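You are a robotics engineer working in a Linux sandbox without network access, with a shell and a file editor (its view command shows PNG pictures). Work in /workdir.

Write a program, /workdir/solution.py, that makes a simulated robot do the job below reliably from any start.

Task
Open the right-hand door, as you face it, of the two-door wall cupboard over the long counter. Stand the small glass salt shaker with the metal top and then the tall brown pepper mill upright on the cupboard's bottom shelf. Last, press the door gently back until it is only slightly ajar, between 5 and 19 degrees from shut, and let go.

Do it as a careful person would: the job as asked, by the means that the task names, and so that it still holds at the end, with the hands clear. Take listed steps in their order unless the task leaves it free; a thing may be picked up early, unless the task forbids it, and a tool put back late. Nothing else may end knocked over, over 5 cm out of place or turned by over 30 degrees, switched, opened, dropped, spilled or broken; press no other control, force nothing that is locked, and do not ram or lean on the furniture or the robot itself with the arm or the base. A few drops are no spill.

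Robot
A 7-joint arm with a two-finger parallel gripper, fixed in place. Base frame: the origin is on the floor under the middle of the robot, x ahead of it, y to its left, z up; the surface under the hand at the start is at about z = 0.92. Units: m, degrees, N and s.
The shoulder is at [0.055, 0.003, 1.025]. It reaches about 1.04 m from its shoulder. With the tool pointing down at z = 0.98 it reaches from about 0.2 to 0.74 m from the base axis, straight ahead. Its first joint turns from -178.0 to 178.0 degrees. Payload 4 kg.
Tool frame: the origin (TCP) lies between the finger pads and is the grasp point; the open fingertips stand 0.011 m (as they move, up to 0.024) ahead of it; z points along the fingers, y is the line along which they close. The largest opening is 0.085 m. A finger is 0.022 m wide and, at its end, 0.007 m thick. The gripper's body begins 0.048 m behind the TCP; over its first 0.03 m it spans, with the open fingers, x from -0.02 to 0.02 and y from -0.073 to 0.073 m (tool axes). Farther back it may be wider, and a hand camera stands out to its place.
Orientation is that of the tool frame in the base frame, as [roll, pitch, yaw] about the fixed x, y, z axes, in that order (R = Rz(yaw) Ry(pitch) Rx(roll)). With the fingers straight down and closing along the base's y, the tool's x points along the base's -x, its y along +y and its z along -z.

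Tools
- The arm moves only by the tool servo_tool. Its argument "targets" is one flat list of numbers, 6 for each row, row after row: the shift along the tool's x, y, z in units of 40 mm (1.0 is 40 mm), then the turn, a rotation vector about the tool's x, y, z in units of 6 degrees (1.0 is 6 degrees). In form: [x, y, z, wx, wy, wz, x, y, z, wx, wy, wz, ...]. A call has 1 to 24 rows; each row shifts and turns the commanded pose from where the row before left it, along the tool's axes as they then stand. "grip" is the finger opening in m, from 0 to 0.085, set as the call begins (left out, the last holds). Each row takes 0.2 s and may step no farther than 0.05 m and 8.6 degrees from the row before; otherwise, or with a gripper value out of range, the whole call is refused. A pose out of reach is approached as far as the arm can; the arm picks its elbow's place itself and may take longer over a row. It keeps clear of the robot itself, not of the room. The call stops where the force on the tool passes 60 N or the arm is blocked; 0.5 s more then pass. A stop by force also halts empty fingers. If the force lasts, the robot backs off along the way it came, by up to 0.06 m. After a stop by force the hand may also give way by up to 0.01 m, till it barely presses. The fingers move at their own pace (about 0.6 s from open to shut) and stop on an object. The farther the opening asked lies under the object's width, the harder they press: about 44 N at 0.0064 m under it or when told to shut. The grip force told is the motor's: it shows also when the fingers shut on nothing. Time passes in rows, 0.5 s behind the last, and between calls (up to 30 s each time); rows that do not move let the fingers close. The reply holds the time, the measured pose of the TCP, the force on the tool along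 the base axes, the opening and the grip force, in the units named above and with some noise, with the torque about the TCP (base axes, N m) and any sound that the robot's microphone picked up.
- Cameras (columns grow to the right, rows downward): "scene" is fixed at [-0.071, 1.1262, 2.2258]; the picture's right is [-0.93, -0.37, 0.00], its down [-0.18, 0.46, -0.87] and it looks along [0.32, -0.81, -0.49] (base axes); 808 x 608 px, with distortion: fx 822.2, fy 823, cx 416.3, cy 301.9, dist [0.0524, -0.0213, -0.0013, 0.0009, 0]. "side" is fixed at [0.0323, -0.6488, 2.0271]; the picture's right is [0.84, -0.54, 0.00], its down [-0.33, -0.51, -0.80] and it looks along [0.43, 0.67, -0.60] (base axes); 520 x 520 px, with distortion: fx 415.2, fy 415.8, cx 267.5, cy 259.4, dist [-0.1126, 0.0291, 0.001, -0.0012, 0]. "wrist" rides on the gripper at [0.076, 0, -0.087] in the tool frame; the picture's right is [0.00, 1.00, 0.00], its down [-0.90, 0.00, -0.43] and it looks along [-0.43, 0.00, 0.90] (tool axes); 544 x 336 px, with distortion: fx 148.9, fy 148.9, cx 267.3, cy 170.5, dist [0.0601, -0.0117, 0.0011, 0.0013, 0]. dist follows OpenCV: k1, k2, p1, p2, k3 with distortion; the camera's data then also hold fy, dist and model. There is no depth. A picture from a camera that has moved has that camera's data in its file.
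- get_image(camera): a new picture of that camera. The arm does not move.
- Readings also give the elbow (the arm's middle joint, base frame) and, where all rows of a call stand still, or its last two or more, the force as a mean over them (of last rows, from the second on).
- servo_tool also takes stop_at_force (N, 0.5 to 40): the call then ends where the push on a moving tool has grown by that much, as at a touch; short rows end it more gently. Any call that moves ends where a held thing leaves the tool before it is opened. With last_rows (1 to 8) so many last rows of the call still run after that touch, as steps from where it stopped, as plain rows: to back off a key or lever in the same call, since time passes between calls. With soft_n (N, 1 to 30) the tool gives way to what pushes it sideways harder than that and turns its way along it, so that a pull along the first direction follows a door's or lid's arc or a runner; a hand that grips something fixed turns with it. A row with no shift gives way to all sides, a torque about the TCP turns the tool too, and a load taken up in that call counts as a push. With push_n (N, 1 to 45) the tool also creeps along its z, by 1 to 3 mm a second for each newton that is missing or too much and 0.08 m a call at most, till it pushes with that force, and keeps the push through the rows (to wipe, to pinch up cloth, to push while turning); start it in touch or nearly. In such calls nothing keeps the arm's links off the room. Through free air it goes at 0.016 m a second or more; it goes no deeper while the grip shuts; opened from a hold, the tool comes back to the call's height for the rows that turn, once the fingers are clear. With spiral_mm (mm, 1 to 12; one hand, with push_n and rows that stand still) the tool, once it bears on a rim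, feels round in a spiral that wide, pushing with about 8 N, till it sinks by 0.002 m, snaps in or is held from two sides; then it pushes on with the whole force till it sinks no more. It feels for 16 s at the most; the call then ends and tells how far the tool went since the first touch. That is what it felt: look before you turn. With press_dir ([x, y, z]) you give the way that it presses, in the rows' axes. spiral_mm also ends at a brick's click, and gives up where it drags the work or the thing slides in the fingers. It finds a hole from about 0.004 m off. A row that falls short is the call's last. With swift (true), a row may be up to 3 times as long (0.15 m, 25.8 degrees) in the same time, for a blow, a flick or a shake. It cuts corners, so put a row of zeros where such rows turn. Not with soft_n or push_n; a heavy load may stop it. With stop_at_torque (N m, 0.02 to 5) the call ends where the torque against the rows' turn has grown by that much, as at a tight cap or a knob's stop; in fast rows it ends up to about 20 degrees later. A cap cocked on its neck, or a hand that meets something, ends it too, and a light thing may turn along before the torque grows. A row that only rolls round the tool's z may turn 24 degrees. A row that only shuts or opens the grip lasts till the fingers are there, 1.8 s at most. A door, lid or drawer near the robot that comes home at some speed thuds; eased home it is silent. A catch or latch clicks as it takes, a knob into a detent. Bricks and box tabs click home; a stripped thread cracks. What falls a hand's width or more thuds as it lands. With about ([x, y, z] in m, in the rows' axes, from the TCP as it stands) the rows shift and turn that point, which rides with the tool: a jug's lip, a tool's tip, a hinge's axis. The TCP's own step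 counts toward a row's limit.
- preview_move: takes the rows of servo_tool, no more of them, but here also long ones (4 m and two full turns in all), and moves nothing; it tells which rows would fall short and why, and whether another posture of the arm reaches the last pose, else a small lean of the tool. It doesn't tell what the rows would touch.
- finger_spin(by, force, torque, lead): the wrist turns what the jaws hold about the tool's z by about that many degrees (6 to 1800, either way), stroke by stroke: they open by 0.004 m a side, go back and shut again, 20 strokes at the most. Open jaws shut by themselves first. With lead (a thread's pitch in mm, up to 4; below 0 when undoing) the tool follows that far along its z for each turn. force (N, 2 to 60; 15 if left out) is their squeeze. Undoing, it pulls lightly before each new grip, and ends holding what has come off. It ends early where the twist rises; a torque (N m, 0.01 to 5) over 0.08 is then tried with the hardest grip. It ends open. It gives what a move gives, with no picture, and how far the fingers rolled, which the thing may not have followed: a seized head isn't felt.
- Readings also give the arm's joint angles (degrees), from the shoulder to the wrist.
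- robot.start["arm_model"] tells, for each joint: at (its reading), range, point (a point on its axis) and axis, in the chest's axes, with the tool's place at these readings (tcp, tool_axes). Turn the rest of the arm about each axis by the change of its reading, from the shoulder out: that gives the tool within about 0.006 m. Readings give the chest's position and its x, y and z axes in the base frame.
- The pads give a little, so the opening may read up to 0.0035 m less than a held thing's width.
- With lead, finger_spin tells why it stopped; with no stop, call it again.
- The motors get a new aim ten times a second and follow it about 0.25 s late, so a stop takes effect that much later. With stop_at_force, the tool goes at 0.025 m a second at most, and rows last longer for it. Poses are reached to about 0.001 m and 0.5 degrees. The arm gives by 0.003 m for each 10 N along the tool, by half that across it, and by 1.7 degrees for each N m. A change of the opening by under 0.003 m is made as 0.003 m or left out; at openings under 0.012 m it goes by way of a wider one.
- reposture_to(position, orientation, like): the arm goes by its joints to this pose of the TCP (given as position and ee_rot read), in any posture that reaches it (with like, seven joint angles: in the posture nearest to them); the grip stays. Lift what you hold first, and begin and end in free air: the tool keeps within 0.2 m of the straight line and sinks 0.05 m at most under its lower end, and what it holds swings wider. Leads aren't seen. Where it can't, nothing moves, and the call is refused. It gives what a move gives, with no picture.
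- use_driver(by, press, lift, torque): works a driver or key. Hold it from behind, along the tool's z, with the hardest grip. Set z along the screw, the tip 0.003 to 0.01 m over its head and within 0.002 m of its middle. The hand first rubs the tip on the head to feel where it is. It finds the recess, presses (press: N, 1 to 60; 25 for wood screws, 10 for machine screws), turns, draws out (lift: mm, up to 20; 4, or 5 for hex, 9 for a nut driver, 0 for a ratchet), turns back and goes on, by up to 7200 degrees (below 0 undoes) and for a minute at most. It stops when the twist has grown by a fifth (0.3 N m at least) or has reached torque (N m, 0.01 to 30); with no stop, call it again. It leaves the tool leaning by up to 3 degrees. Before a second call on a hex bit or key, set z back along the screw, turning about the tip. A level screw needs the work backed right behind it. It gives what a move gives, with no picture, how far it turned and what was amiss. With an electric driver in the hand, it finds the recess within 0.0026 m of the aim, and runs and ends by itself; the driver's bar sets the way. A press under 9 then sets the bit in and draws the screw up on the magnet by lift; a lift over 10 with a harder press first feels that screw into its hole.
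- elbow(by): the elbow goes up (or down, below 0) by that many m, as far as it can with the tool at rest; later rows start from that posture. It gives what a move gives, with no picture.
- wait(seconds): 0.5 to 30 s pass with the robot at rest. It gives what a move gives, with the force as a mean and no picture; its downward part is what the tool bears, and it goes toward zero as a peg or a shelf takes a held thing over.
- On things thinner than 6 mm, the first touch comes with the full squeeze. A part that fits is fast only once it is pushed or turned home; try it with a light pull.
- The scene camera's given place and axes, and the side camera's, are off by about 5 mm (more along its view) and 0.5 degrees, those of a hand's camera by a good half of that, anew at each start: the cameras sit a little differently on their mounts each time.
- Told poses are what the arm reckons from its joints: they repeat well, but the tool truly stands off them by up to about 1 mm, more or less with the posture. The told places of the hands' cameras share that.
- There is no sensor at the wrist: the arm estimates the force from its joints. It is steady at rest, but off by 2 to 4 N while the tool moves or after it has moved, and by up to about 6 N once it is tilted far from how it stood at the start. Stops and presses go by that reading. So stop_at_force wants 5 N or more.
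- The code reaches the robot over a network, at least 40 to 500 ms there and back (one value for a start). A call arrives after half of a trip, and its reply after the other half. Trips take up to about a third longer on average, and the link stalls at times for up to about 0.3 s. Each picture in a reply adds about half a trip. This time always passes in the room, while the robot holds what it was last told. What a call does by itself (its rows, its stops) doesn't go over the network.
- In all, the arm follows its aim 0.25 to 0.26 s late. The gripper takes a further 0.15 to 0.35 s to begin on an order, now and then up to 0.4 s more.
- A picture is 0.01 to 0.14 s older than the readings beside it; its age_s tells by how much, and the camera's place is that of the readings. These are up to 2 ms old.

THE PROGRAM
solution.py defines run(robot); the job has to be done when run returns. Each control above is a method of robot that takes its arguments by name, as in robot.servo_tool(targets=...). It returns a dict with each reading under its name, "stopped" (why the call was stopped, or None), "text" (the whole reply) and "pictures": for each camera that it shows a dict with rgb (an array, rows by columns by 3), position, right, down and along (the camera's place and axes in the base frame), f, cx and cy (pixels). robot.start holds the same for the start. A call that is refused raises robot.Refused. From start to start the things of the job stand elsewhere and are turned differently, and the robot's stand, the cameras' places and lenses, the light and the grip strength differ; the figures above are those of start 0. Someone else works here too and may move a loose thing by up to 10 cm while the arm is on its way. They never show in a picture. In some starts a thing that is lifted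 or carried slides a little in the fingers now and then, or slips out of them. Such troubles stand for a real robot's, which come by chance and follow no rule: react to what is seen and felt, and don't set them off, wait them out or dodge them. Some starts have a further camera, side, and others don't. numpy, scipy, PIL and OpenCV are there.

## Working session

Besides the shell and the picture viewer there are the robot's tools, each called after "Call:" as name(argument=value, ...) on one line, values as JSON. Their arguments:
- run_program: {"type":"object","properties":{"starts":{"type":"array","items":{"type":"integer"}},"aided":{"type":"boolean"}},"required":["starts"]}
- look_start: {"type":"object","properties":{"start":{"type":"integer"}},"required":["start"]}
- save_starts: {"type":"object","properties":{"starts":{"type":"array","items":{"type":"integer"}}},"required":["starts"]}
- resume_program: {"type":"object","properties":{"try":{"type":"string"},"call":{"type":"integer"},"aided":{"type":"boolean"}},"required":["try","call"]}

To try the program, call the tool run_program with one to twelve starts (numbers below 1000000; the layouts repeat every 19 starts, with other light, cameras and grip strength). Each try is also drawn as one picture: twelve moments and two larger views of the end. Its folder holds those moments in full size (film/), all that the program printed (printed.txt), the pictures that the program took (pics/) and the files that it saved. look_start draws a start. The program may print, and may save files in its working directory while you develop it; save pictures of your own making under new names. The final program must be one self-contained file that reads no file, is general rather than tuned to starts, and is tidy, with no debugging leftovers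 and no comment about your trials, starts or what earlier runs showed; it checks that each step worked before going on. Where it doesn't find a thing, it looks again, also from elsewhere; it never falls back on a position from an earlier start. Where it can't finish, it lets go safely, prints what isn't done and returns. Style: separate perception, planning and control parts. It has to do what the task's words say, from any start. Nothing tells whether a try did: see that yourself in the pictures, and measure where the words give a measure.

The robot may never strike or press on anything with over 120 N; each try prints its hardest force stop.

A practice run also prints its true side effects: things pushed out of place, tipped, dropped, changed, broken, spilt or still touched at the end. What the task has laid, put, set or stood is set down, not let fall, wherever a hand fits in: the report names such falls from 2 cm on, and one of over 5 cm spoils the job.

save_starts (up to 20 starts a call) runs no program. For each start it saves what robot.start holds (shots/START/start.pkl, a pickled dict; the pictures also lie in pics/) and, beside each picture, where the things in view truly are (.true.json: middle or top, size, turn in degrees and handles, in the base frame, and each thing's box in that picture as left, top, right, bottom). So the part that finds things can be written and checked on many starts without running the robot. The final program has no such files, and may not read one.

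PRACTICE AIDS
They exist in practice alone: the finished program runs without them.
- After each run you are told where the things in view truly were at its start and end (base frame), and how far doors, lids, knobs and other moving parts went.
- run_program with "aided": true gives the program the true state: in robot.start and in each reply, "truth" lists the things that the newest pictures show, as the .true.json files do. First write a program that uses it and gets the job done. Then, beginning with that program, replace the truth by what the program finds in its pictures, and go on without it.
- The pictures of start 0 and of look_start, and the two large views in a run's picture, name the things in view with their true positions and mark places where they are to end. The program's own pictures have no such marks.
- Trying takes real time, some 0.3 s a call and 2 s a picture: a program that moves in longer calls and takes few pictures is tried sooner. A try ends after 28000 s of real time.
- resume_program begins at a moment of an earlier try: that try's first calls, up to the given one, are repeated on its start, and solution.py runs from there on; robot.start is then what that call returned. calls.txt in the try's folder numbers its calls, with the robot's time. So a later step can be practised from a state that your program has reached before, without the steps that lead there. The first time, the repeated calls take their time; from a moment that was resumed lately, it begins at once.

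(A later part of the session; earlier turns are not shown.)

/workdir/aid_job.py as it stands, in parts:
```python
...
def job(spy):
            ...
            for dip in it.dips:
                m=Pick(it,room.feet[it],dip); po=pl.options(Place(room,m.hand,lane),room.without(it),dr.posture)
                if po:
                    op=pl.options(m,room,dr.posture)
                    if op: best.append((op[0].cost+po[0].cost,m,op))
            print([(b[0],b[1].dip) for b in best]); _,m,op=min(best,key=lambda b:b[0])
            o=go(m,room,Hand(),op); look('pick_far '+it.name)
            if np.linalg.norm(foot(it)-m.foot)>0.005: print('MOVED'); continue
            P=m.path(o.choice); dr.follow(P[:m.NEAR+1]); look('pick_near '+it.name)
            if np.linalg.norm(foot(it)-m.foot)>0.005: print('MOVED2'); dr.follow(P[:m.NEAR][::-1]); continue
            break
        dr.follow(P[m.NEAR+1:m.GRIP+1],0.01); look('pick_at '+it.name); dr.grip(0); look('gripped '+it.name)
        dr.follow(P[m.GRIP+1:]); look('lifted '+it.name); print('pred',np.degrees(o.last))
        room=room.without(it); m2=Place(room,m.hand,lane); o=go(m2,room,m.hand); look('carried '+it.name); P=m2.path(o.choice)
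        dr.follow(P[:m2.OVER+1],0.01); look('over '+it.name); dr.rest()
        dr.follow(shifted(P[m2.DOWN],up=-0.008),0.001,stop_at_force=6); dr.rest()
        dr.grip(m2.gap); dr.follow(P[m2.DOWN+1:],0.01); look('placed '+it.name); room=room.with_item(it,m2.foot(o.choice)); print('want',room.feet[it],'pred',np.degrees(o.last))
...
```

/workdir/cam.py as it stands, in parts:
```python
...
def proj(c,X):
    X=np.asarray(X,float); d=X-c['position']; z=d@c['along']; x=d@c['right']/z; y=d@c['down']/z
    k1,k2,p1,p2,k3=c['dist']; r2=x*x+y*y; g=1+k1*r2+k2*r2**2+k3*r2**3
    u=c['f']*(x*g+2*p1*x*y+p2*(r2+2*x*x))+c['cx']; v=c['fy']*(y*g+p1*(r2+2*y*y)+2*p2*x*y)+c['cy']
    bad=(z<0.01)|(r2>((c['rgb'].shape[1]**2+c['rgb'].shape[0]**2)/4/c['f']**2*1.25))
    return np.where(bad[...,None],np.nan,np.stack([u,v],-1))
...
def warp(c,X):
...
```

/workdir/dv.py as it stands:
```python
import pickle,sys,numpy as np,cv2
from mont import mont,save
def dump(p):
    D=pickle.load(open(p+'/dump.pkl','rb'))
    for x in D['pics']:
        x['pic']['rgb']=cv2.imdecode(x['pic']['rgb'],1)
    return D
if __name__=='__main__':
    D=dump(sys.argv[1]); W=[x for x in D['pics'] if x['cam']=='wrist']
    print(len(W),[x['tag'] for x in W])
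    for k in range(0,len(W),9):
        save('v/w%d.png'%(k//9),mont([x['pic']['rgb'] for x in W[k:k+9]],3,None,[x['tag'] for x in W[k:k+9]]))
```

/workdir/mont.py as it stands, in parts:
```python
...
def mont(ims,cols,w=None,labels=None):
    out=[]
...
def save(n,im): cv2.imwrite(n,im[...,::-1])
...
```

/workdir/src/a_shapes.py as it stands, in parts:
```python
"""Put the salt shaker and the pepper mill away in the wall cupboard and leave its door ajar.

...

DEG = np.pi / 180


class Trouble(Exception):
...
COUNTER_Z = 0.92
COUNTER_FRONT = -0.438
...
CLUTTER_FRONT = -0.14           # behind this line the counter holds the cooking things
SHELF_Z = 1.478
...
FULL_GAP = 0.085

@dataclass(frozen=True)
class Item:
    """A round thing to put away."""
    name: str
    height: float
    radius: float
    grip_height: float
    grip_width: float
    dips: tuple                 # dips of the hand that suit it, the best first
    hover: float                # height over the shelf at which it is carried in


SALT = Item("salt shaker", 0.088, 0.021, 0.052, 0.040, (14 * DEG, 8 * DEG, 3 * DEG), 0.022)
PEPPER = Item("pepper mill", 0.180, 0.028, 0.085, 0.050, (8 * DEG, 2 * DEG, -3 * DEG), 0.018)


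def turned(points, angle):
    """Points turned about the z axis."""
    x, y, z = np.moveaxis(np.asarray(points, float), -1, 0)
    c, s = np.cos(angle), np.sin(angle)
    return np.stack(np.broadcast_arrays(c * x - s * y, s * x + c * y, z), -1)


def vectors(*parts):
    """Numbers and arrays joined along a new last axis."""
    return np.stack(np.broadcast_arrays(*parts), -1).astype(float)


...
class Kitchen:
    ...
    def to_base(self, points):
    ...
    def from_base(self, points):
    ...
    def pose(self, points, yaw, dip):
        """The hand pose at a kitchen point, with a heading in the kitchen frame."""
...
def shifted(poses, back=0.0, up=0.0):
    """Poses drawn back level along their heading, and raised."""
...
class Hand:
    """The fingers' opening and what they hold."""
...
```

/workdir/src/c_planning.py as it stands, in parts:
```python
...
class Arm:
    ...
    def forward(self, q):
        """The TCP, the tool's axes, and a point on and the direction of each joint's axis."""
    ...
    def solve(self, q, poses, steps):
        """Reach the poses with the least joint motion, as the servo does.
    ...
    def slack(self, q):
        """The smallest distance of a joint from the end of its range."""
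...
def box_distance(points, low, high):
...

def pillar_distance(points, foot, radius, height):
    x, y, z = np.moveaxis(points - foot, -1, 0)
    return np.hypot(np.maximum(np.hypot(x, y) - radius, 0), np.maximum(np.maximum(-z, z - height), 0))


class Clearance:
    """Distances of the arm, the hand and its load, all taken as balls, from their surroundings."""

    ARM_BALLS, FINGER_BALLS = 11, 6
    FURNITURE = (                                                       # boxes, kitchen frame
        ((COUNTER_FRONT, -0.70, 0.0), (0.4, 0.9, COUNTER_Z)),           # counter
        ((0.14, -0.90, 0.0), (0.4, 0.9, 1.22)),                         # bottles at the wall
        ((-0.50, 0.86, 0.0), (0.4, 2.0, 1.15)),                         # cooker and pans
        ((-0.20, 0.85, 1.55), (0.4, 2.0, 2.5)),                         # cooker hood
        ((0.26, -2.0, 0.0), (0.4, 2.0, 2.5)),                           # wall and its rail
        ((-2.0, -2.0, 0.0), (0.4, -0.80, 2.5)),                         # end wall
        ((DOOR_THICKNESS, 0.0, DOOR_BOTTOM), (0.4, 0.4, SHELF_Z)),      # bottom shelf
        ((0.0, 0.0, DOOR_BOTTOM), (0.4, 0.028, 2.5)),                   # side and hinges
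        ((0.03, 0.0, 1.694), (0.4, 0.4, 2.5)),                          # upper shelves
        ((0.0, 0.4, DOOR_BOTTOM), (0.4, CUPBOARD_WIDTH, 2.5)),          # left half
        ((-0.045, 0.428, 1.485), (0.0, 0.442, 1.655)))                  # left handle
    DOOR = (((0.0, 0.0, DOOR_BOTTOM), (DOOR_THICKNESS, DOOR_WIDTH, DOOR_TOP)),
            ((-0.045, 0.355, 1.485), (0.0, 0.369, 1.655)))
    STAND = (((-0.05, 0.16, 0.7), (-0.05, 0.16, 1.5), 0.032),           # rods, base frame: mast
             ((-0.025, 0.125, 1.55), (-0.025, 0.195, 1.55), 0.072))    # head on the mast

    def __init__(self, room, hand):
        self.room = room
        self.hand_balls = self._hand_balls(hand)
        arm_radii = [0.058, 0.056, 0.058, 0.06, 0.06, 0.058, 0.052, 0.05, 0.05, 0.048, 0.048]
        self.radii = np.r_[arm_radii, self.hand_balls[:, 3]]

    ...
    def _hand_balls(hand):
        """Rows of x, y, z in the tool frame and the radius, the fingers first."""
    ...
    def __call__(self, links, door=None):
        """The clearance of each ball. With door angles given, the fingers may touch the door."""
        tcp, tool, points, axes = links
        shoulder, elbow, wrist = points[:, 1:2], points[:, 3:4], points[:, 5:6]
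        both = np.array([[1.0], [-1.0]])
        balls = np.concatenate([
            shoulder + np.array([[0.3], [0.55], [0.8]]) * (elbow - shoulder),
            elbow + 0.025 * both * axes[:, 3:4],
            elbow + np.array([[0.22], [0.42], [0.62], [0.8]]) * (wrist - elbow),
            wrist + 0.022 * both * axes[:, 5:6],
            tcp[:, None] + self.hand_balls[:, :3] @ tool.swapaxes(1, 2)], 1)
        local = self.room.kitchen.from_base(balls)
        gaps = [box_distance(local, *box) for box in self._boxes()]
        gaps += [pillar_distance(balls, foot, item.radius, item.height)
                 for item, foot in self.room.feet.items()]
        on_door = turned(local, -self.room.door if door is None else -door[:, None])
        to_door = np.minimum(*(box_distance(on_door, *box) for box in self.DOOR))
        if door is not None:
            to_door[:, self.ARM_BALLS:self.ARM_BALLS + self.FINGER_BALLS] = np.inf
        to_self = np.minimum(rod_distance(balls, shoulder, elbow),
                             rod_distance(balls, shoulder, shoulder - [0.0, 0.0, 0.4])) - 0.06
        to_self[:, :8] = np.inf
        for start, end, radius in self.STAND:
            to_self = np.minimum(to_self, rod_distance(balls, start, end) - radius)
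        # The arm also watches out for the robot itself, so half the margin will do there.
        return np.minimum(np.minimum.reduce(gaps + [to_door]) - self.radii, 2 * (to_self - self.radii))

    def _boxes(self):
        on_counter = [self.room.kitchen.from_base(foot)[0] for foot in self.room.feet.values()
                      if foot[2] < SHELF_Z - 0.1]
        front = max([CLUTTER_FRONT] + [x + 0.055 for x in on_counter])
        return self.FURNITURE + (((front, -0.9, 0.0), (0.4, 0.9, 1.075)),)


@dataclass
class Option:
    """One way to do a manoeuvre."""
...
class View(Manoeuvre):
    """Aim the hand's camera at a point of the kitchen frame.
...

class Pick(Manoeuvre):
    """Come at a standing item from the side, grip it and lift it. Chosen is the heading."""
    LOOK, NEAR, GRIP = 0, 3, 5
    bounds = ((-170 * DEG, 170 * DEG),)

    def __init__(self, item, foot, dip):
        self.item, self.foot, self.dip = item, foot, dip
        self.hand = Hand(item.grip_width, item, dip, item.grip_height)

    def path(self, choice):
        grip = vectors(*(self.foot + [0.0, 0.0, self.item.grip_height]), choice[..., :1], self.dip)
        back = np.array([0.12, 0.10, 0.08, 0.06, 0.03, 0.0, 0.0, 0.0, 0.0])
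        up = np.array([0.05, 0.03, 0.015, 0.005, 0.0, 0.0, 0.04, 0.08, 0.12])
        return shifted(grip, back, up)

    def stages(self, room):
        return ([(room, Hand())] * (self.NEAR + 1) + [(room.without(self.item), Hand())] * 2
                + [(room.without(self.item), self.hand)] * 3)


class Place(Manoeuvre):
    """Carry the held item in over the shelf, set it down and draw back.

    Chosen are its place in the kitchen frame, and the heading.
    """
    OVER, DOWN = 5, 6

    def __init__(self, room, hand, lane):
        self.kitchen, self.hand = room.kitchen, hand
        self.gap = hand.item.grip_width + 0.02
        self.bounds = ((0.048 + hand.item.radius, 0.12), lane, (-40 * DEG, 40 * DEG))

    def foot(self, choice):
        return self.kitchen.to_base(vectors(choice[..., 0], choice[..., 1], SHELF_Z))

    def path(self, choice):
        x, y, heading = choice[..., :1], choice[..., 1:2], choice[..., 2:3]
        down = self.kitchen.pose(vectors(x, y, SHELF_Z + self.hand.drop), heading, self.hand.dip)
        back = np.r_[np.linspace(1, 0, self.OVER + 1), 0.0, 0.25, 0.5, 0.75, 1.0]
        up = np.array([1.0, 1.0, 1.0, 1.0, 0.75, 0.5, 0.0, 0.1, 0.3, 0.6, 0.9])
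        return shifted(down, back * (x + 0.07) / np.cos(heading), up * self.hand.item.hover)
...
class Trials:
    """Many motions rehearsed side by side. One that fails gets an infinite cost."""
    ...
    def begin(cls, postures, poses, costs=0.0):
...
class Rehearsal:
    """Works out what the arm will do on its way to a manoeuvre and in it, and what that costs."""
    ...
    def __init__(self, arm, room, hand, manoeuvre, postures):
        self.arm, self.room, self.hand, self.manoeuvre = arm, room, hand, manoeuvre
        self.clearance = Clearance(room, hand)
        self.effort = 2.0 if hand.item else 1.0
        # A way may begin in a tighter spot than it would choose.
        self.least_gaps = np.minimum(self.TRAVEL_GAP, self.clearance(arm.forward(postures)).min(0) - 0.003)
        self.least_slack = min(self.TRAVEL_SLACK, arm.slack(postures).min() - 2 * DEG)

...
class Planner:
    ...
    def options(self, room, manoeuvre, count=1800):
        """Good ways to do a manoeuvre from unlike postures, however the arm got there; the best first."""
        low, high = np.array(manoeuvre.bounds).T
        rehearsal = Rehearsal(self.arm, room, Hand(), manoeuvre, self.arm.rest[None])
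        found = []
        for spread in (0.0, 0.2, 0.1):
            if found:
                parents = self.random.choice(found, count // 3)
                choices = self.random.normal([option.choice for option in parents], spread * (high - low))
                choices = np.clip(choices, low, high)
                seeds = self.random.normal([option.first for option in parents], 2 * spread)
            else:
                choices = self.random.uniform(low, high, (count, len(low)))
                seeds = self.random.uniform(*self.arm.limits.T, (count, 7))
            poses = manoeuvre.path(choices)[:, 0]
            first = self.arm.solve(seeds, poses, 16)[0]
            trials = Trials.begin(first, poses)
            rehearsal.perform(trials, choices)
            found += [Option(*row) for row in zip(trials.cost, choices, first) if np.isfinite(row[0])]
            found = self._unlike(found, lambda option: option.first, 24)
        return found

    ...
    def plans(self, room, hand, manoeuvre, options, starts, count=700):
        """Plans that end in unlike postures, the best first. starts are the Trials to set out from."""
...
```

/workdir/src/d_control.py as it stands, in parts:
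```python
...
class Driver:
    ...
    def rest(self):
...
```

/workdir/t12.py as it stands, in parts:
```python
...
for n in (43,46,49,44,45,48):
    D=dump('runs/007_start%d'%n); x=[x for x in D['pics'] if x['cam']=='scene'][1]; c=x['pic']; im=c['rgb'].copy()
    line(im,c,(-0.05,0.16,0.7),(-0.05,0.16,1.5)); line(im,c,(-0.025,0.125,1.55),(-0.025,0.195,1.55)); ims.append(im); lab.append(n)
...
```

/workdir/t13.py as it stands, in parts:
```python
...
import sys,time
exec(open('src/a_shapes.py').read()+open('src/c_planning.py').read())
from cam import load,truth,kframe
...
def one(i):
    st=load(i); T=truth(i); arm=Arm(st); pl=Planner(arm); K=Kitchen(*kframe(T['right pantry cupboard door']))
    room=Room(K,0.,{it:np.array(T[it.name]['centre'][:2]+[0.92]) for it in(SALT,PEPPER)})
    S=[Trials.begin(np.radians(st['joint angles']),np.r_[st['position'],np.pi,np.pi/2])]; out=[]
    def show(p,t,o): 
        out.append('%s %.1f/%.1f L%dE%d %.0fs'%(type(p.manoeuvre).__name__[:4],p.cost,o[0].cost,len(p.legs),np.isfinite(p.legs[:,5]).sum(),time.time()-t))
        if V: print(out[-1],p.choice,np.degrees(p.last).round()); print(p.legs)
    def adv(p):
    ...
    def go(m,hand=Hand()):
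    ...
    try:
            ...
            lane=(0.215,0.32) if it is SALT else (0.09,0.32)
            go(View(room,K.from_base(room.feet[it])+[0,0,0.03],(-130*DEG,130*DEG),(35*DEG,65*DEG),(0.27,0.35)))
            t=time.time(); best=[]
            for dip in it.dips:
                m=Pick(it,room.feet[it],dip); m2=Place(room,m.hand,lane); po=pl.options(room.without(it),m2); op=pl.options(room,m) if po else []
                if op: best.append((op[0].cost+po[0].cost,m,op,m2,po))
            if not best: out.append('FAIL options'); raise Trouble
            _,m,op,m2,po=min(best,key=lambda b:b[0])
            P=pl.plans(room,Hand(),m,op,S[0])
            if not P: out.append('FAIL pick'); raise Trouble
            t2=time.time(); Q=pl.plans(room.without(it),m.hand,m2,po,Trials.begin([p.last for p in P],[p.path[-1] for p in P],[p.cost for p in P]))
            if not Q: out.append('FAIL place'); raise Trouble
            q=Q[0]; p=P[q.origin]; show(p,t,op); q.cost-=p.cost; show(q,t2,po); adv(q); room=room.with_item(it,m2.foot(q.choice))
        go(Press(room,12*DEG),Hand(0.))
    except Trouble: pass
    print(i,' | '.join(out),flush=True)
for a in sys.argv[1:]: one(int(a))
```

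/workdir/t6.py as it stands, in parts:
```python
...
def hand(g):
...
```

```bash
cd /workdir && python - <<'EOF'
s=open('src/a_shapes.py').read()
a=s.index('@dataclass(frozen=True)\nclass Room:')
s=s[:a]+'''@dataclass(frozen=True)
class Spot:
    """Where an item is: the middle of its foot, and the direction from there to its top."""
    foot: np.ndarray
    axis: np.ndarray = field(default_factory=lambda: UP)

    @property
    def upright(self):
        return self.axis[2] > 0.9

    def point(self, height):
        return self.foot + height * self.axis


@dataclass(frozen=True)
class Room:
    """What is known of the surroundings."""
    kitchen: Kitchen
    door: float = 0.0
    spots: dict = field(default_factory=dict)   # Item -> Spot, in the base frame

    def with_item(self, item, spot):
        return replace(self, spots={**self.spots, item: spot})

    def without(self, item):
        return replace(self, spots={other: spot for other, spot in self.spots.items() if other != item})
'''
s=s.replace("DEG = np.pi / 180\n","DEG = np.pi / 180\nUP = np.array([0.0, 0.0, 1.0])\n")
s=s.replace("(14 * DEG, 8 * DEG, 3 * DEG)","(14 * DEG, 8 * DEG, 3 * DEG, 22 * DEG, 30 * DEG)").replace("(8 * DEG, 2 * DEG, -3 * DEG)","(2 * DEG, -3 * DEG, 8 * DEG)")
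open('src/a_shapes.py','w').write(s)

s=open('src/c_planning.py').read()
a=s.index('def pillar_distance'); b=s.index('class Clearance:')
s=s[:a]+'''def item_distance(points, item, spot):
    offset = points - spot.foot
    along = offset @ spot.axis
    aside = np.sqrt(np.maximum((offset * offset).sum(-1) - along * along, 0))
    return np.hypot(np.maximum(aside - item.radius, 0), np.maximum(np.maximum(-along, along - item.height), 0))


'''+s[b:]
s=s.replace('''        gaps = [box_distance(local, *box) for box in self._boxes()]
        gaps += [pillar_distance(balls, foot, item.radius, item.height)
                 for item, foot in self.room.feet.items()]
''','''        gaps = [box_distance(local, *box) for box in self.boxes]
        gaps += [item_distance(balls, item, spot) for item, spot in self.room.spots.items()]
''')
a=s.index('    def _boxes(self):'); b=s.index('@dataclass\nclass Option:')
s=s[:a].rstrip()+'\n\n\n'+s[b:]
s=s.replace('''    def __init__(self, room, hand):
        self.room = room
''','''    def __init__(self, room, hand, aloft=False):
        """Aloft, all of the counter is shunned up to the height of the things that may stand on it."""
        self.room = room
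        loose = ((COUNTER_FRONT + 0.01, -0.9, 0.0), (0.4, 0.9, COUNTER_Z + PEPPER.height)) if aloft else (
            (room.clutter, -0.9, 0.0), (0.4, 0.9, 1.075))
        self.boxes = self.FURNITURE + (loose,)
''')
s=s.replace("self.clearance = Clearance(room, hand)","self.clearance = Clearance(room, hand, aloft=True)")
a=s.index('class Pick(Manoeuvre):'); b=s.index('@dataclass\nclass Plan:')
s=s[:a]+'''class Pick(Manoeuvre):
    """Come down to a standing item, grip it from the side and lift it. Chosen is the heading."""
    HIGH, NEAR, GRIP = 0, 4, 6
    HIGH_Z, LIFT = 1.165, 0.21

    def __init__(self, room, item, dip):
        self.kitchen, self.item, self.spot, self.dip = room.kitchen, item, room.spots[item], dip
        self.hand = Hand(item.grip_width, item, dip, item.grip_height)
        self.gap = FULL_GAP
        self.bounds = ((-np.pi, np.pi),)

    def approach(self, choice):
        grip = vectors(*self.spot.point(self.item.grip_height), choice[..., :1], self.dip)
        back = np.array([0.13, 0.125, 0.11, 0.09, 0.06, 0.03, 0.0])
        share = np.array([1.0, 0.72, 0.45, 0.2, 0.03, 0.0, 0.0])
        poses = shifted(grip, back, share * (self.HIGH_Z - grip[..., 2]))
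        poses[..., 4] += share * max(26 * DEG - 0.4 * self.dip, 0)
        return poses

    def path(self, choice):
        """On its way up the item is brought away from the counter's edge."""
        approach = self.approach(choice)
        inward = max(COUNTER_FRONT + 0.14 - self.kitchen.from_base(self.spot.foot)[0], 0)
        rise = vectors(inward * np.array([0.0, 0.4, 0.8, 1.0, 1.0]), 0.0, self.LIFT * np.array([0.1, 0.3, 0.5, 0.75, 1]))
        lift = approach[..., -1:, :] + np.c_[turned(rise, self.kitchen.yaw), np.zeros((5, 2))]
        return np.concatenate([approach, lift], -2)

    def stages(self, room):
        behind = self.kitchen.from_base(self.spot.point(self.item.grip_height))[0] + self.reach
        room = replace(room, clutter=max(room.clutter, behind))
        return ([(room, Hand(self.gap))] * (self.NEAR + 1) + [(room.without(self.item), Hand(self.gap))] * 2
                + [(room.without(self.item), self.hand)] * 5)

    reach = 0.055


class PickLying(Pick):
    """Grip a lying item from above, so that it stands upright once the hand is at the given dip."""
    reach = 0.16

    def __init__(self, room, item, dip):
        super().__init__(room, item, dip)
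        self.gap = min(item.grip_width + 0.03, FULL_GAP)
        self.bounds = ((np.arctan2(self.spot.axis[1], self.spot.axis[0]),) * 2,)

    def approach(self, choice):
        x, y, z = self.spot.point(self.item.grip_height)
        z = z + max(0.028 - self.item.grip_width / 2, 0)      # keeps the fingertips off the counter
        heights = np.r_[np.linspace(self.HIGH_Z, z + 0.07, self.NEAR + 1), z + 0.035, z]
        return vectors(x, y, heights, choice[..., :1], self.dip + np.arccos(self.spot.axis[2]))


class Place(Manoeuvre):
    """Carry the held item in over the shelf, set it down and draw back.

    Chosen are its place in the kitchen frame, and the heading.
    """
    OVER, DOWN = 5, 6
    SURFACE = SHELF_Z

    def __init__(self, room, hand, lane):
        self.kitchen, self.hand = room.kitchen, hand
        self.gap = hand.item.grip_width + 0.02
        self.bounds = ((0.048 + hand.item.radius, 0.12), lane, (-40 * DEG, 40 * DEG))

    def spot(self, choice):
        return Spot(self.kitchen.to_base([choice[0], choice[1], self.SURFACE]))

    def down(self, choice):
        x, y, heading = choice[..., :1], choice[..., 1:2], choice[..., 2:3]
        return self.kitchen.pose(vectors(x, y, self.SURFACE + self.hand.drop), heading, self.hand.dip)

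    def path(self, choice):
        back = np.r_[np.linspace(1, 0, self.OVER + 1), 0.0, 0.25, 0.5, 0.75, 1.0]
        up = np.array([1.0, 1.0, 1.0, 1.0, 0.75, 0.5, 0.0, 0.1, 0.3, 0.6, 0.9])
        return shifted(self.down(choice), back * (choice[..., :1] + 0.07) / np.cos(choice[..., 2:3]),
                       up * self.hand.item.hover)

    def dislike(self, choice):
        x, y, heading = choice.T
        leave_room = 10.0 * (self.bounds[1][1] - y) if self.hand.item is SALT else 0.0
        return 30.0 * np.maximum(0.10 - x, 0) + 0.5 * heading ** 2 + leave_room

    def stages(self, room):
        return [(room, self.hand)] * (self.OVER + 1) + [(room, Hand(self.gap))] * 5


class SetDown(Place):
    """Stand the held item on the free part of the counter, and draw back and up."""
    SURFACE = COUNTER_Z

    def __init__(self, room, hand):
        super().__init__(room, hand, (-0.2, 0.5))
        self.bounds = ((-0.34, -0.22), self.bounds[1], (-150 * DEG, 150 * DEG))

    def path(self, choice):
        back = np.r_[np.zeros(self.DOWN + 1), 0.04, 0.08, 0.1, 0.1]
        up = np.array([0.22, 0.175, 0.13, 0.09, 0.05, 0.015, 0.0, 0.005, 0.03, 0.12, 0.22])
        return shifted(self.down(choice), back, up)

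    def dislike(self, choice):
        reach = np.linalg.norm(self.down(choice)[:, 0, :2], axis=1)
        return 10.0 * np.maximum(np.abs(reach - 0.5) - 0.05, 0)


'''+s[b:]
s=s.replace('''    reach = 0.055


''','\n').replace('''    HIGH_Z, LIFT = 1.165, 0.21
''','''    HIGH_Z, LIFT = 1.165, 0.21
    FREE_BEHIND = 0.055         # so far behind the grip the counter is taken to be free
''').replace("+ self.reach","+ self.FREE_BEHIND").replace("    reach = 0.16","    FREE_BEHIND = 0.16")
s=s.replace('''            poses = manoeuvre.path(choices)[:, 0]
            first = self.arm.solve(seeds, poses, 16)[0]
            trials = Trials.begin(first, poses)
''','''            poses = manoeuvre.path(choices)[:, 0]
            first, links, _, _ = self.arm.solve(seeds, poses, 16)
            can_arrive = (arrival(links).min(1) > Rehearsal.TRAVEL_GAP) & (self.arm.slack(first) > Rehearsal.TRAVEL_SLACK)
            trials = Trials.begin(first, poses, np.where(can_arrive, 0.0, np.inf))
''').replace('''        rehearsal = Rehearsal(self.arm, room, Hand(), manoeuvre, self.arm.rest[None])
''','''        hand = manoeuvre.stages(room)[0][1]
        rehearsal = Rehearsal(self.arm, room, hand, manoeuvre, self.arm.rest[None])
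        arrival = rehearsal.clearance
''')
open('src/c_planning.py','w').write(s)
s=open('src/a_shapes.py').read()
s=s.replace("# Item -> Spot, in the base frame\n","# Item -> Spot, in the base frame\n    clutter: float = CLUTTER_FRONT\n")
open('src/a_shapes.py','w').write(s)
s=open('t13.py').read()
s=s.replace("{it:np.array(T[it.name]['centre'][:2]+[0.92]) for","{it:Spot(np.array(T[it.name]['centre'][:2]+[0.92])) for")
a=s.index("            go(View(room,K.from_base"); b=s.index("        go(Press")
s=s[:a]+'''            t=time.time(); best=[]
            if os.environ.get('LIE'):
                h=np.random.uniform(-np.pi,np.pi); ax=np.array([np.cos(h),np.sin(h),0]); room=room.with_item(it,Spot(room.spots[it].foot+[0,0,it.radius]-ax*it.height/2,ax))
            for dip in it.dips:
                m=(Pick if room.spots[it].upright else PickLying)(room,it,dip); m2=Place(room,m.hand,lane); po=pl.options(room.without(it),m2); op=pl.options(room,m) if po else []
                if op: best.append((op[0].cost+po[0].cost,m,op,m2,po))
            for _,m,op,m2,po in sorted(best,key=lambda b:b[0]):
                P=pl.plans(room,Hand(),m,op,S[0])
                if not P: out.append('fail pick'); continue
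                t2=time.time(); Q=pl.plans(room.without(it),m.hand,m2,po,Trials.begin([p.last for p in P],[p.path[-1] for p in P],[p.cost for p in P]))
                if Q: break
                out.append('fail place')
            else: out.append('FAIL %d'%len(best)); raise Trouble
            q=Q[0]; p=P[q.origin]; show(p,t,op); q.cost-=p.cost; show(q,t2,po); out.append('d%.0f'%np.degrees(m.dip)); adv(q); room=room.with_item(it,m2.spot(q.choice))
'''+s[b:]
open('t13.py','w').write(s)
EOF
(python t13.py 5 0 1 2 4 6 7 8 9 > o1.txt 2>&1 &) ; python t13.py 10 11 12 13 14 15 16 17 18 > o2.txt 2>&1; sleep 25; cat o1.txt o2.txt
```

```text
5 View 4.3/0.0 L4E0 4s | Pull 1.3/0.3 L2E1 2s | 100 | FAIL 0
0 View 2.5/0.0 L3E0 2s | Pull 1.1/1.0 L1E0 2s | 91 | Pick 3.3/1.8 L2E1 6s | Plac 4.0/2.0 L2E0 1s | d8 | Pick 1.6/0.2 L1E1 5s | Plac 3.2/1.6 L1E0 1s | d-3 | Pres 1.9/0.3 L3E0 3s
1 View 2.3/0.0 L3E0 2s | Pull 0.7/0.3 L1E0 2s | 100 | Pick 6.7/1.8 L4E3 7s | Plac 4.4/2.6 L2E0 2s | d8 | Pick 1.6/0.5 L2E0 5s | Plac 4.3/1.9 L1E0 1s | d2 | Pres 2.5/0.2 L3E1 4s
2 View 3.0/0.0 L3E0 2s | Pull 0.7/0.4 L1E0 1s | 100 | Pick 2.8/1.8 L2E0 5s | Plac 4.8/2.6 L1E0 1s | d8 | Pick 2.4/0.3 L2E0 5s | Plac 3.2/1.6 L2E0 1s | d-3 | Pres 2.2/0.3 L3E0 3s
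4 View 2.6/0.0 L3E0 2s | Pull 0.6/0.3 L1E0 2s | 100 | Pick 2.1/0.4 L3E0 7s | Plac 5.1/2.3 L1E0 1s | d14 | Pick 2.8/0.3 L1E1 6s | Plac 3.4/1.6 L2E0 1s | d-3 | Pres 2.3/0.2 L3E1 3s
6 View 3.0/0.0 L3E0 2s | Pull 0.8/0.3 L2E0 2s | 100 | FAIL 0
7 View 3.0/0.0 L3E0 3s | Pull 2.1/1.8 L1E0 2s | 88 | Pick 4.2/0.4 L4E1 9s | Plac 3.3/1.5 L1E0 1s | d14 | Pick 1.0/0.3 L1E0 4s | Plac 2.8/1.6 L1E0 1s | d-3 | Pres 2.4/0.6 L3E1 3s
8 View 2.6/0.1 L3E1 2s | Pull 0.8/0.4 L1E0 2s | 100 | fail pick | fail pick | fail pick | FAIL 3
9 View 2.6/0.0 L3E0 3s | Pull 4.7/4.5 L1E0 2s | 80 | Pick 1.0/0.2 L1E0 5s | Plac 3.3/2.1 L1E0 1s | d3 | Pick 1.7/0.3 L1E1 4s | Plac 4.3/2.4 L2E0 1s | d-3 | Pres 3.5/1.6 L2E1 3s
10 View 3.2/0.1 L5E0 4s | Pull 1.1/0.4 L1E0 2s | 97 | Pick 5.2/0.6 L3E2 8s | Plac 3.3/1.4 L2E0 2s | d14 | Pick 1.4/0.2 L2E0 4s | Plac 3.8/1.8 L2E0 1s | d2 | Pres 2.0/0.2 L2E0 2s
11 View 3.4/0.1 L3E1 3s | Pull 1.4/0.4 L2E1 2s | 100 | fail pick | fail pick | FAIL 2
12 View 3.3/0.0 L3E0 3s | Pull 1.2/0.3 L2E0 2s | 100 | Pick 4.5/0.3 L7E2 10s | Plac 5.5/3.7 L1E0 1s | d3 | Pick 1.1/0.4 L1E0 3s | Plac 4.4/3.3 L1E0 1s | d-3 | Pres 2.6/0.1 L2E1 4s
13 View 3.3/0.0 L4E0 3s | Pull 1.9/1.7 L1E0 2s | 88 | Pick 1.7/0.4 L2E0 6s | Plac 4.5/2.7 L2E0 1s | d14 | Pick 1.0/0.2 L1E0 4s | Plac 3.2/1.7 L1E0 1s | d-3 | Pres 2.3/0.6 L3E0 4s
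14 View 3.5/0.1 L4E0 3s | Pull 1.7/0.4 L2E1 2s | 100 | FAIL 0
15 View 2.9/0.0 L4E1 3s | Pull 0.7/0.3 L1E0 2s | 100 | Pick 5.7/2.7 L3E1 8s | Plac 3.8/1.6 L2E0 1s | d8 | Pick 2.2/0.3 L3E1 5s | Plac 4.3/1.6 L1E0 1s | d-3 | Pres 3.1/0.4 L4E1 4s
16 View 3.7/0.1 L4E1 3s | Pull 0.7/0.3 L1E0 1s | 100 | fail pick | fail pick | fail pick | FAIL 3
17 View 2.2/0.0 L3E0 2s | Pull 1.3/0.9 L1E0 2s | 89 | Pick 1.6/0.3 L2E1 6s | Plac 2.9/1.4 L2E0 1s | d14 | Pick 2.1/0.2 L2E0 5s | Plac 3.6/1.6 L2E0 1s | d-3 | Pres 2.4/0.4 L3E1 3s
18 View 3.0/0.0 L4E1 3s | Pull 1.5/1.3 L1E0 2s | 88 | Pick 4.3/1.6 L3E1 6s | Plac 4.2/2.5 L2E0 2s | d8 | Pick 1.2/0.2 L2E0 4s | Plac 4.1/2.0 L1E0 1s | d-3 | Pres 3.0/0.5 L3E2 4s
```

```bash
cd /workdir && python - <<'EOF'
s=open('src/c_planning.py').read()
a=s.index('    def __init__(self, room, hand, aloft=False):'); b=s.index('        self.hand_balls = self._hand_balls(hand)')
s=s[:a]+'''    def __init__(self, room, hand, aloft=False):
        """Aloft, the space that loose things may take up on the counter is shunned as well.

        It is out of bounds while an item's place is unknown, and else counts as a little tight.
        """
        self.room = room
        self.boxes = self.FURNITURE + (((room.clutter, -0.9, 0.0), (0.4, 0.9, 1.075)),)
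        all_known = len(room.spots) + bool(hand.item) == 2
        self.loose_gap = np.inf if not aloft else 0.033 if all_known else -np.inf
'''+s[b:]
s=s.replace('''        # The arm also watches out''','''        gaps += [to_door, np.maximum(box_distance(local, *self.LOOSE), self.loose_gap + self.radii)]
        # The arm also watches out''').replace("np.minimum.reduce(gaps + [to_door])","np.minimum.reduce(gaps)")
s=s.replace("    DOOR = (((0.0","    LOOSE = ((COUNTER_FRONT + 0.01, -0.9, 0.0), (0.4, 0.9, COUNTER_Z + PEPPER.height))\n    DOOR = (((0.0")
open('src/c_planning.py','w').write(s)
EOF
(V=1 python t13.py 5 6 8  > o1.txt 2>&1 &) ; V=1 python t13.py 11 14 16  > o2.txt 2>&1; sleep 25; cat o1.txt o2.txt | grep -A8 "^Pick\||" | grep -v "^Plac\|^Pres\|^View" | cut -c1-250 | head -120
```

```text
5 View 4.5/0.0 L3E1 3s | Pull 1.0/0.3 L1E1 2s | 100 | FAIL 0
[[ 0.33  0.17  1.18  2.12  1.51   nan]
 [ 0.61  0.32  1.35  0.16  0.48   nan]
 [ 0.42  0.27  1.49  0.09 -0.35   nan]]
Pull 0.8/0.3 L1E0 2s [ 1.75  0.15 -0.86 -0.1 ] [ 89. -58.  22.  31.  24.  99.  27.]
[[ 0.55  0.24  1.55  0.15 -0.1    nan]]
6 View 2.7/0.0 L3E0 2s | Pull 0.8/0.3 L1E0 2s | 100 | FAIL 0
[[ 0.33  0.15  1.18  2.78  1.84  1.42]
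 [ 0.37  0.14  1.17  1.6   1.09   nan]
 [ 0.35  0.04  1.49  0.56 -0.32   nan]]
Pull 0.8/0.4 L1E0 2s [ 1.75  0.3  -0.82 -0.45] [-101.   65. -129.   29.  -19.   96.   39.]
[[ 0.46  0.13  1.55  0.3  -0.45   nan]]
8 View 2.8/0.0 L3E1 3s | Pull 0.8/0.4 L1E0 2s | 100 | fail pick | fail pick | fail pick | FAIL 3
[[ 0.34  0.14  1.18  1.97  1.24   nan]
 [ 0.47  0.21  1.17  1.78  0.89   nan]
 [ 0.44  0.38  1.23  1.11  1.04   nan]
 [ 0.31  0.12  1.49  0.25 -0.33   nan]]
Pull 0.7/0.5 L1E0 2s [ 1.75  0.22 -0.83 -0.43] [ 79. -66.  38.  29.  -7.  97.  34.]
[[ 0.45  0.14  1.55  0.22 -0.43   nan]]
Pick 4.2/0.6 L4E1 8s [-0.08] [  70.   17.  -29.  109. -102.  -97.   53.]
[[ 0.11 -0.24  1.52  0.98 -0.51  1.19]
 [ 0.21 -0.03  1.59  1.22 -1.05   nan]
 [ 0.39  0.5   1.34  0.59  0.46   nan]
 [ 0.21  0.35  1.17 -0.08  0.6    nan]]
[[ 0.55  0.11  1.55 -0.16  0.24   nan]]
Pick 1.5/0.2 L2E0 5s [1.63] [ 97. -59.  81. 114. -33.  61.  95.]
[[ 0.45 -0.02  1.35  0.78 -0.41   nan]
 [ 0.37 -0.    1.17  1.63  0.47   nan]]
[[ 0.41  0.08  1.3   0.88  0.11   nan]
 [ 0.55 -0.04  1.58  0.13  0.03   nan]]
[[ 0.08 -0.14  1.37  0.7  -0.46   nan]
 [ 0.23 -0.31  1.37  1.28 -0.51   nan]
--
11 View 3.3/0.1 L4E0 3s | Pull 0.7/0.5 L1E0 2s | 100 | Pick 4.2/0.6 L4E1 8s | Plac 2.9/1.4 L1E0 1s | d14 | Pick 1.5/0.2 L2E0 5s | Plac 3.8/1.8 L2E0 1s | d2 | Pres 2.3/0.6 L3E0 3s
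[[ 0.33 -0.19  1.18  3.86  1.31   nan]
 [ 0.41 -0.35  1.3   5.99  0.67   nan]
 [ 0.35  0.03  1.48  6.85 -0.35   nan]]
Pull 1.8/0.6 L2E1 3s [ 1.75  0.29 -0.67 -0.54] [ -90.   69. -151.   26.   -0.   96.   31.]
[[ 0.49 -0.06  1.53  0.5  -1.04  1.25]
 [ 0.46  0.13  1.55  0.29 -0.54   nan]]
14 View 3.3/0.1 L3E0 3s | Pull 1.8/0.6 L2E1 3s | 100 | FAIL 0
[[ 0.38  0.02  1.17  2.98  2.     nan]
 [ 0.21  0.17  1.17  2.04  1.26   nan]
 [ 0.29  0.2   1.49  0.49 -0.32   nan]]
Pull 0.7/0.3 L1E0 1s [ 1.75  0.31 -0.68 -0.43] [ 73. -76.  25.  67.  -6.  72.  25.]
[[ 0.41  0.27  1.55  0.31 -0.43   nan]]
16 View 2.9/0.1 L3E0 3s | Pull 0.7/0.3 L1E0 1s | 100 | fail pick | fail pick | FAIL 2
```

```bash
cd /workdir && python - <<'EOF'
s=open('src/c_planning.py').read()
a=s.index('class Pick(Manoeuvre):'); b=s.index('class Place(Manoeuvre):')
s=s[:a]+'''class Pick(Manoeuvre):
    """Come down to a standing item, grip it from the side and lift it.

    Chosen are the heading, how far the item is brought in from the counter's edge on its way up,
    and, for the look from above that comes first, how far back and how much steeper the hand is.
    """
    HIGH, NEAR, GRIP = 0, 4, 6
    HIGH_Z, LIFT = 1.16, 0.21
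    FREE_BEHIND = 0.055         # so far behind the grip the counter is taken to be free

    def __init__(self, room, item, dip):
        self.kitchen, self.item, self.spot, self.dip = room.kitchen, item, room.spots[item], dip
        self.hand = Hand(item.grip_width, item, dip, item.grip_height)
        self.gap = FULL_GAP
        inward = max(COUNTER_FRONT + 0.14 - self.kitchen.from_base(self.spot.foot)[0], 0)
        self.bounds = ((-np.pi, np.pi), (0.0, inward), (0.09, 0.16), (10 * DEG, 40 * DEG))

    def approach(self, choice):
        grip = vectors(*self.spot.point(self.item.grip_height), choice[..., :1], self.dip)
        share = np.array([1.0, 0.72, 0.45, 0.2, 0.03, 0.0, 0.0])
        back = np.array([0.085, 0.085, 0.085, 0.08, 0.06, 0.03, 0.0]) + share * (choice[..., 2:3] - 0.085)
        poses = shifted(grip, back, share * (self.HIGH_Z - grip[..., 2]))
        poses[..., 4] += share * choice[..., 3:4]
        return poses

    def path(self, choice):
        approach = self.approach(choice)
        rise = vectors(choice[..., 1:2] * [0.0, 0.3, 0.7, 1.0, 1.0], 0.0, self.LIFT * np.array([0.1, 0.3, 0.5, 0.75, 1]))
        lift = approach[..., -1:, :] + vectors(*np.moveaxis(turned(rise, self.kitchen.yaw), -1, 0), 0.0, 0.0)
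        return np.concatenate([approach, lift], -2)

    def dislike(self, choice):
        _, inward, back, steeper = choice.T
        return 12.0 * (self.bounds[1][1] - inward) + 60.0 * (back - 0.13) ** 2 + 3.0 * (steeper - 25 * DEG) ** 2

    def stages(self, room):
        behind = self.kitchen.from_base(self.spot.point(self.item.grip_height))[0] + self.FREE_BEHIND
        room = replace(room, clutter=max(room.clutter, behind))
        return ([(room, Hand(self.gap))] * (self.NEAR + 1) + [(room.without(self.item), Hand(self.gap))] * 2
                + [(room.without(self.item), self.hand)] * 5)


class PickLying(Pick):
    """Grip a lying item from above, so that it stands upright once the hand is at the given dip."""
    FREE_BEHIND = 0.16

    def __init__(self, room, item, dip):
        super().__init__(room, item, dip)
        self.gap = min(item.grip_width + 0.03, FULL_GAP)
        self.bounds = ((np.arctan2(self.spot.axis[1], self.spot.axis[0]),) * 2,) + self.bounds[1:]

    def approach(self, choice):
        x, y, z = self.spot.point(self.item.grip_height)
        z = z + max(0.028 - self.item.grip_width / 2, 0)      # keeps the fingertips off the counter
        heights = np.r_[np.linspace(self.HIGH_Z, z + 0.07, self.NEAR + 1), z + 0.035, z]
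        return vectors(x, y, heights, choice[..., :1], self.dip + np.arccos(self.spot.axis[2]))


'''+s[b:]
open('src/c_planning.py','w').write(s)
s=open('t13.py').read()
s=s.replace("if not P: out.append('fail pick'); continue","if not P:\n                    out.append('fail pick')\n                    if V:\n                        print('from',np.degrees(S[0].q).round())\n                        for o in op[:10]: print('  opt %.1f'%o.cost,o.choice,np.degrees(o.first).round(),arm.forward(o.first)[2][3])\n                    continue")
open('t13.py','w').write(s)
EOF
(V=1 python t13.py 5 6 8  > o1.txt 2>&1 &) ; V=1 python t13.py 11 14 16  > o2.txt 2>&1; sleep 15; cat o1.txt o2.txt | grep  "^Pick\||\|opt\|from" | cut -c1-250 | head -70
```

```text
5 View 4.5/0.0 L3E1 3s | Pull 1.0/0.3 L1E1 2s | 100 | FAIL 0
Pick 5.4/3.6 L1E1 6s [1.36 0.05 0.12 0.35] [ 91. -84.  54. 118.  12.  53.  46.]
Pick 1.9/0.3 L3E0 5s [0.89 0.   0.1  0.49] [ 61. -52.  91. 119. -48.  60. 112.]
6 View 2.7/0.0 L3E0 2s | Pull 0.8/0.3 L1E0 2s | 100 | Pick 5.4/3.6 L1E1 6s | Plac 4.9/2.6 L1E0 1s | d8 | Pick 1.9/0.3 L3E0 5s | Plac 4.5/1.6 L1E0 1s | d-3 | Pres 2.2/0.1 L3E0 3s
Pick 4.2/0.5 L3E1 8s [-1.14  0.    0.1   0.7 ] [ -97.  -27. -145.   95.   52.   99. -120.]
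Pick 1.8/0.3 L2E1 5s [0.54 0.   0.15 0.44] [-130.   83. -118.  117.    0.   42.   62.]
8 View 2.8/0.0 L3E1 3s | Pull 0.8/0.4 L1E0 2s | 100 | Pick 4.2/0.5 L3E1 8s | Plac 4.2/1.4 L3E0 1s | d14 | Pick 1.8/0.3 L2E1 5s | Plac 3.2/1.6 L1E0 1s | d-3 | Pres 2.3/0.6 L2E0 3s
Pick 3.7/0.4 L4E1 10s [-0.26  0.    0.14  0.58] [  82.   21.  -13.  100.   72.  101. -126.]
Pick 1.8/0.2 L3E0 6s [1.65 0.   0.12 0.45] [100. -64.  77. 113. -26.  59.  88.]
11 View 3.3/0.1 L4E0 3s | Pull 0.7/0.5 L1E0 2s | 100 | Pick 3.7/0.4 L4E1 10s | Plac 3.1/1.4 L1E0 1s | d14 | Pick 1.8/0.2 L3E0 6s | Plac 3.8/1.8 L1E0 1s | d2 | Pres 2.2/0.6 L3E0 3s
14 View 3.3/0.1 L3E0 3s | Pull 1.8/0.6 L2E1 3s | 100 | FAIL 0
from [[ 73. -76.  25.  67.  -6.  72.  25.]]
  opt 0.6 [-1.84  0.03  0.09  0.26] [-88. -57. -70.  97.   8.  97. -80.] [0.04 0.36 1.25]
  opt 0.8 [-1.86  0.02  0.13  0.31] [ 94.  57. 110.  94.   6. 103. -81.] [0.05 0.36 1.25]
from [[ 73. -76.  25.  67.  -6.  72.  25.]]
  opt 2.1 [-1.84  0.02  0.14  0.35] [-88. -58. -76.  89.   7. 104. -83.] [0.04 0.36 1.24]
  opt 2.4 [-1.85  0.01  0.15  0.35] [ 94.  59. 106.  90.   6. 106. -83.] [0.05 0.36 1.24]
16 View 2.9/0.1 L3E0 3s | Pull 0.7/0.3 L1E0 2s | 100 | fail pick | fail pick | FAIL 2
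```

```bash
cd /workdir && cat > t14.py <<'EOF'
from dv import *
from cam import *
ims=[]
def front(x,name,H,s=3500):
    c=x['pic']; T=x['truth'][name]; f=np.array(T['centre']); f[2]-=T['size'][2]/2
    d=f-c['position']; d[2]=0; d/=np.linalg.norm(d); side=np.array([d[1],-d[0],0])
    us=np.arange(-0.04,0.04,1/s); hs=np.arange(H+0.02,-0.03,-1/s)
    X=f+us[None,:,None]*side+hs[:,None,None]*np.array([0,0,1.]); im=warp(c,X); im=(255*(im/255.)**0.7).astype(np.uint8)
    for h in np.arange(0,H+0.01,0.01):
        i=np.argmin(abs(hs-h)); im[i,:14]=(255,255,0); im[i,::12]=(255,255,0); cv2.putText(im,'%d'%round(h*1000),(16,i+4),0,0.35,(255,255,0),1)
    for u in np.arange(-0.03,0.031,0.01): im[::12,np.argmin(abs(us-u))]=(255,255,0)
    return im
D=dump('runs/007_start42'); D2=dump('runs/007_start47'); g=lambda D,t:[x for x in D['pics'] if x['tag']==t and x['cam']=='wrist'][0]
ims=[front(g(D,'pick_near pepper mill'),'pepper mill',0.18),front(g(D2,'pick_near pepper mill'),'pepper mill',0.18),front(g(D2,'pick_at pepper mill'),'pepper mill',0.18)]
s=[front(g(d,t+' salt shaker'),'salt shaker',0.088,3500)[:400] for d in(D,D2) for t in('pick_near','pick_at')]
s=[front(g(d,t+' salt shaker'),'salt shaker',0.088,2900) for d in(D,D2) for t in('pick_near','pick_at')]
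A=mont(ims,3); B=mont(s,2); H=max(len(A),len(B)); save('v/a.png',np.hstack([np.pad(m,((0,H-len(m)),(0,0),(0,0))) for m in(A,B)]))
L=[]
for n in(39,40,43):
    D=dump('runs/007_start%d'%n); L+=[x['pic']['rgb'] for x in D['pics'] if x['tag']=='lost']
save('v/b.png',mont(L[::2]+L[1::2],3,544))
EOF
python t14.py
```

```text
(no output)
```

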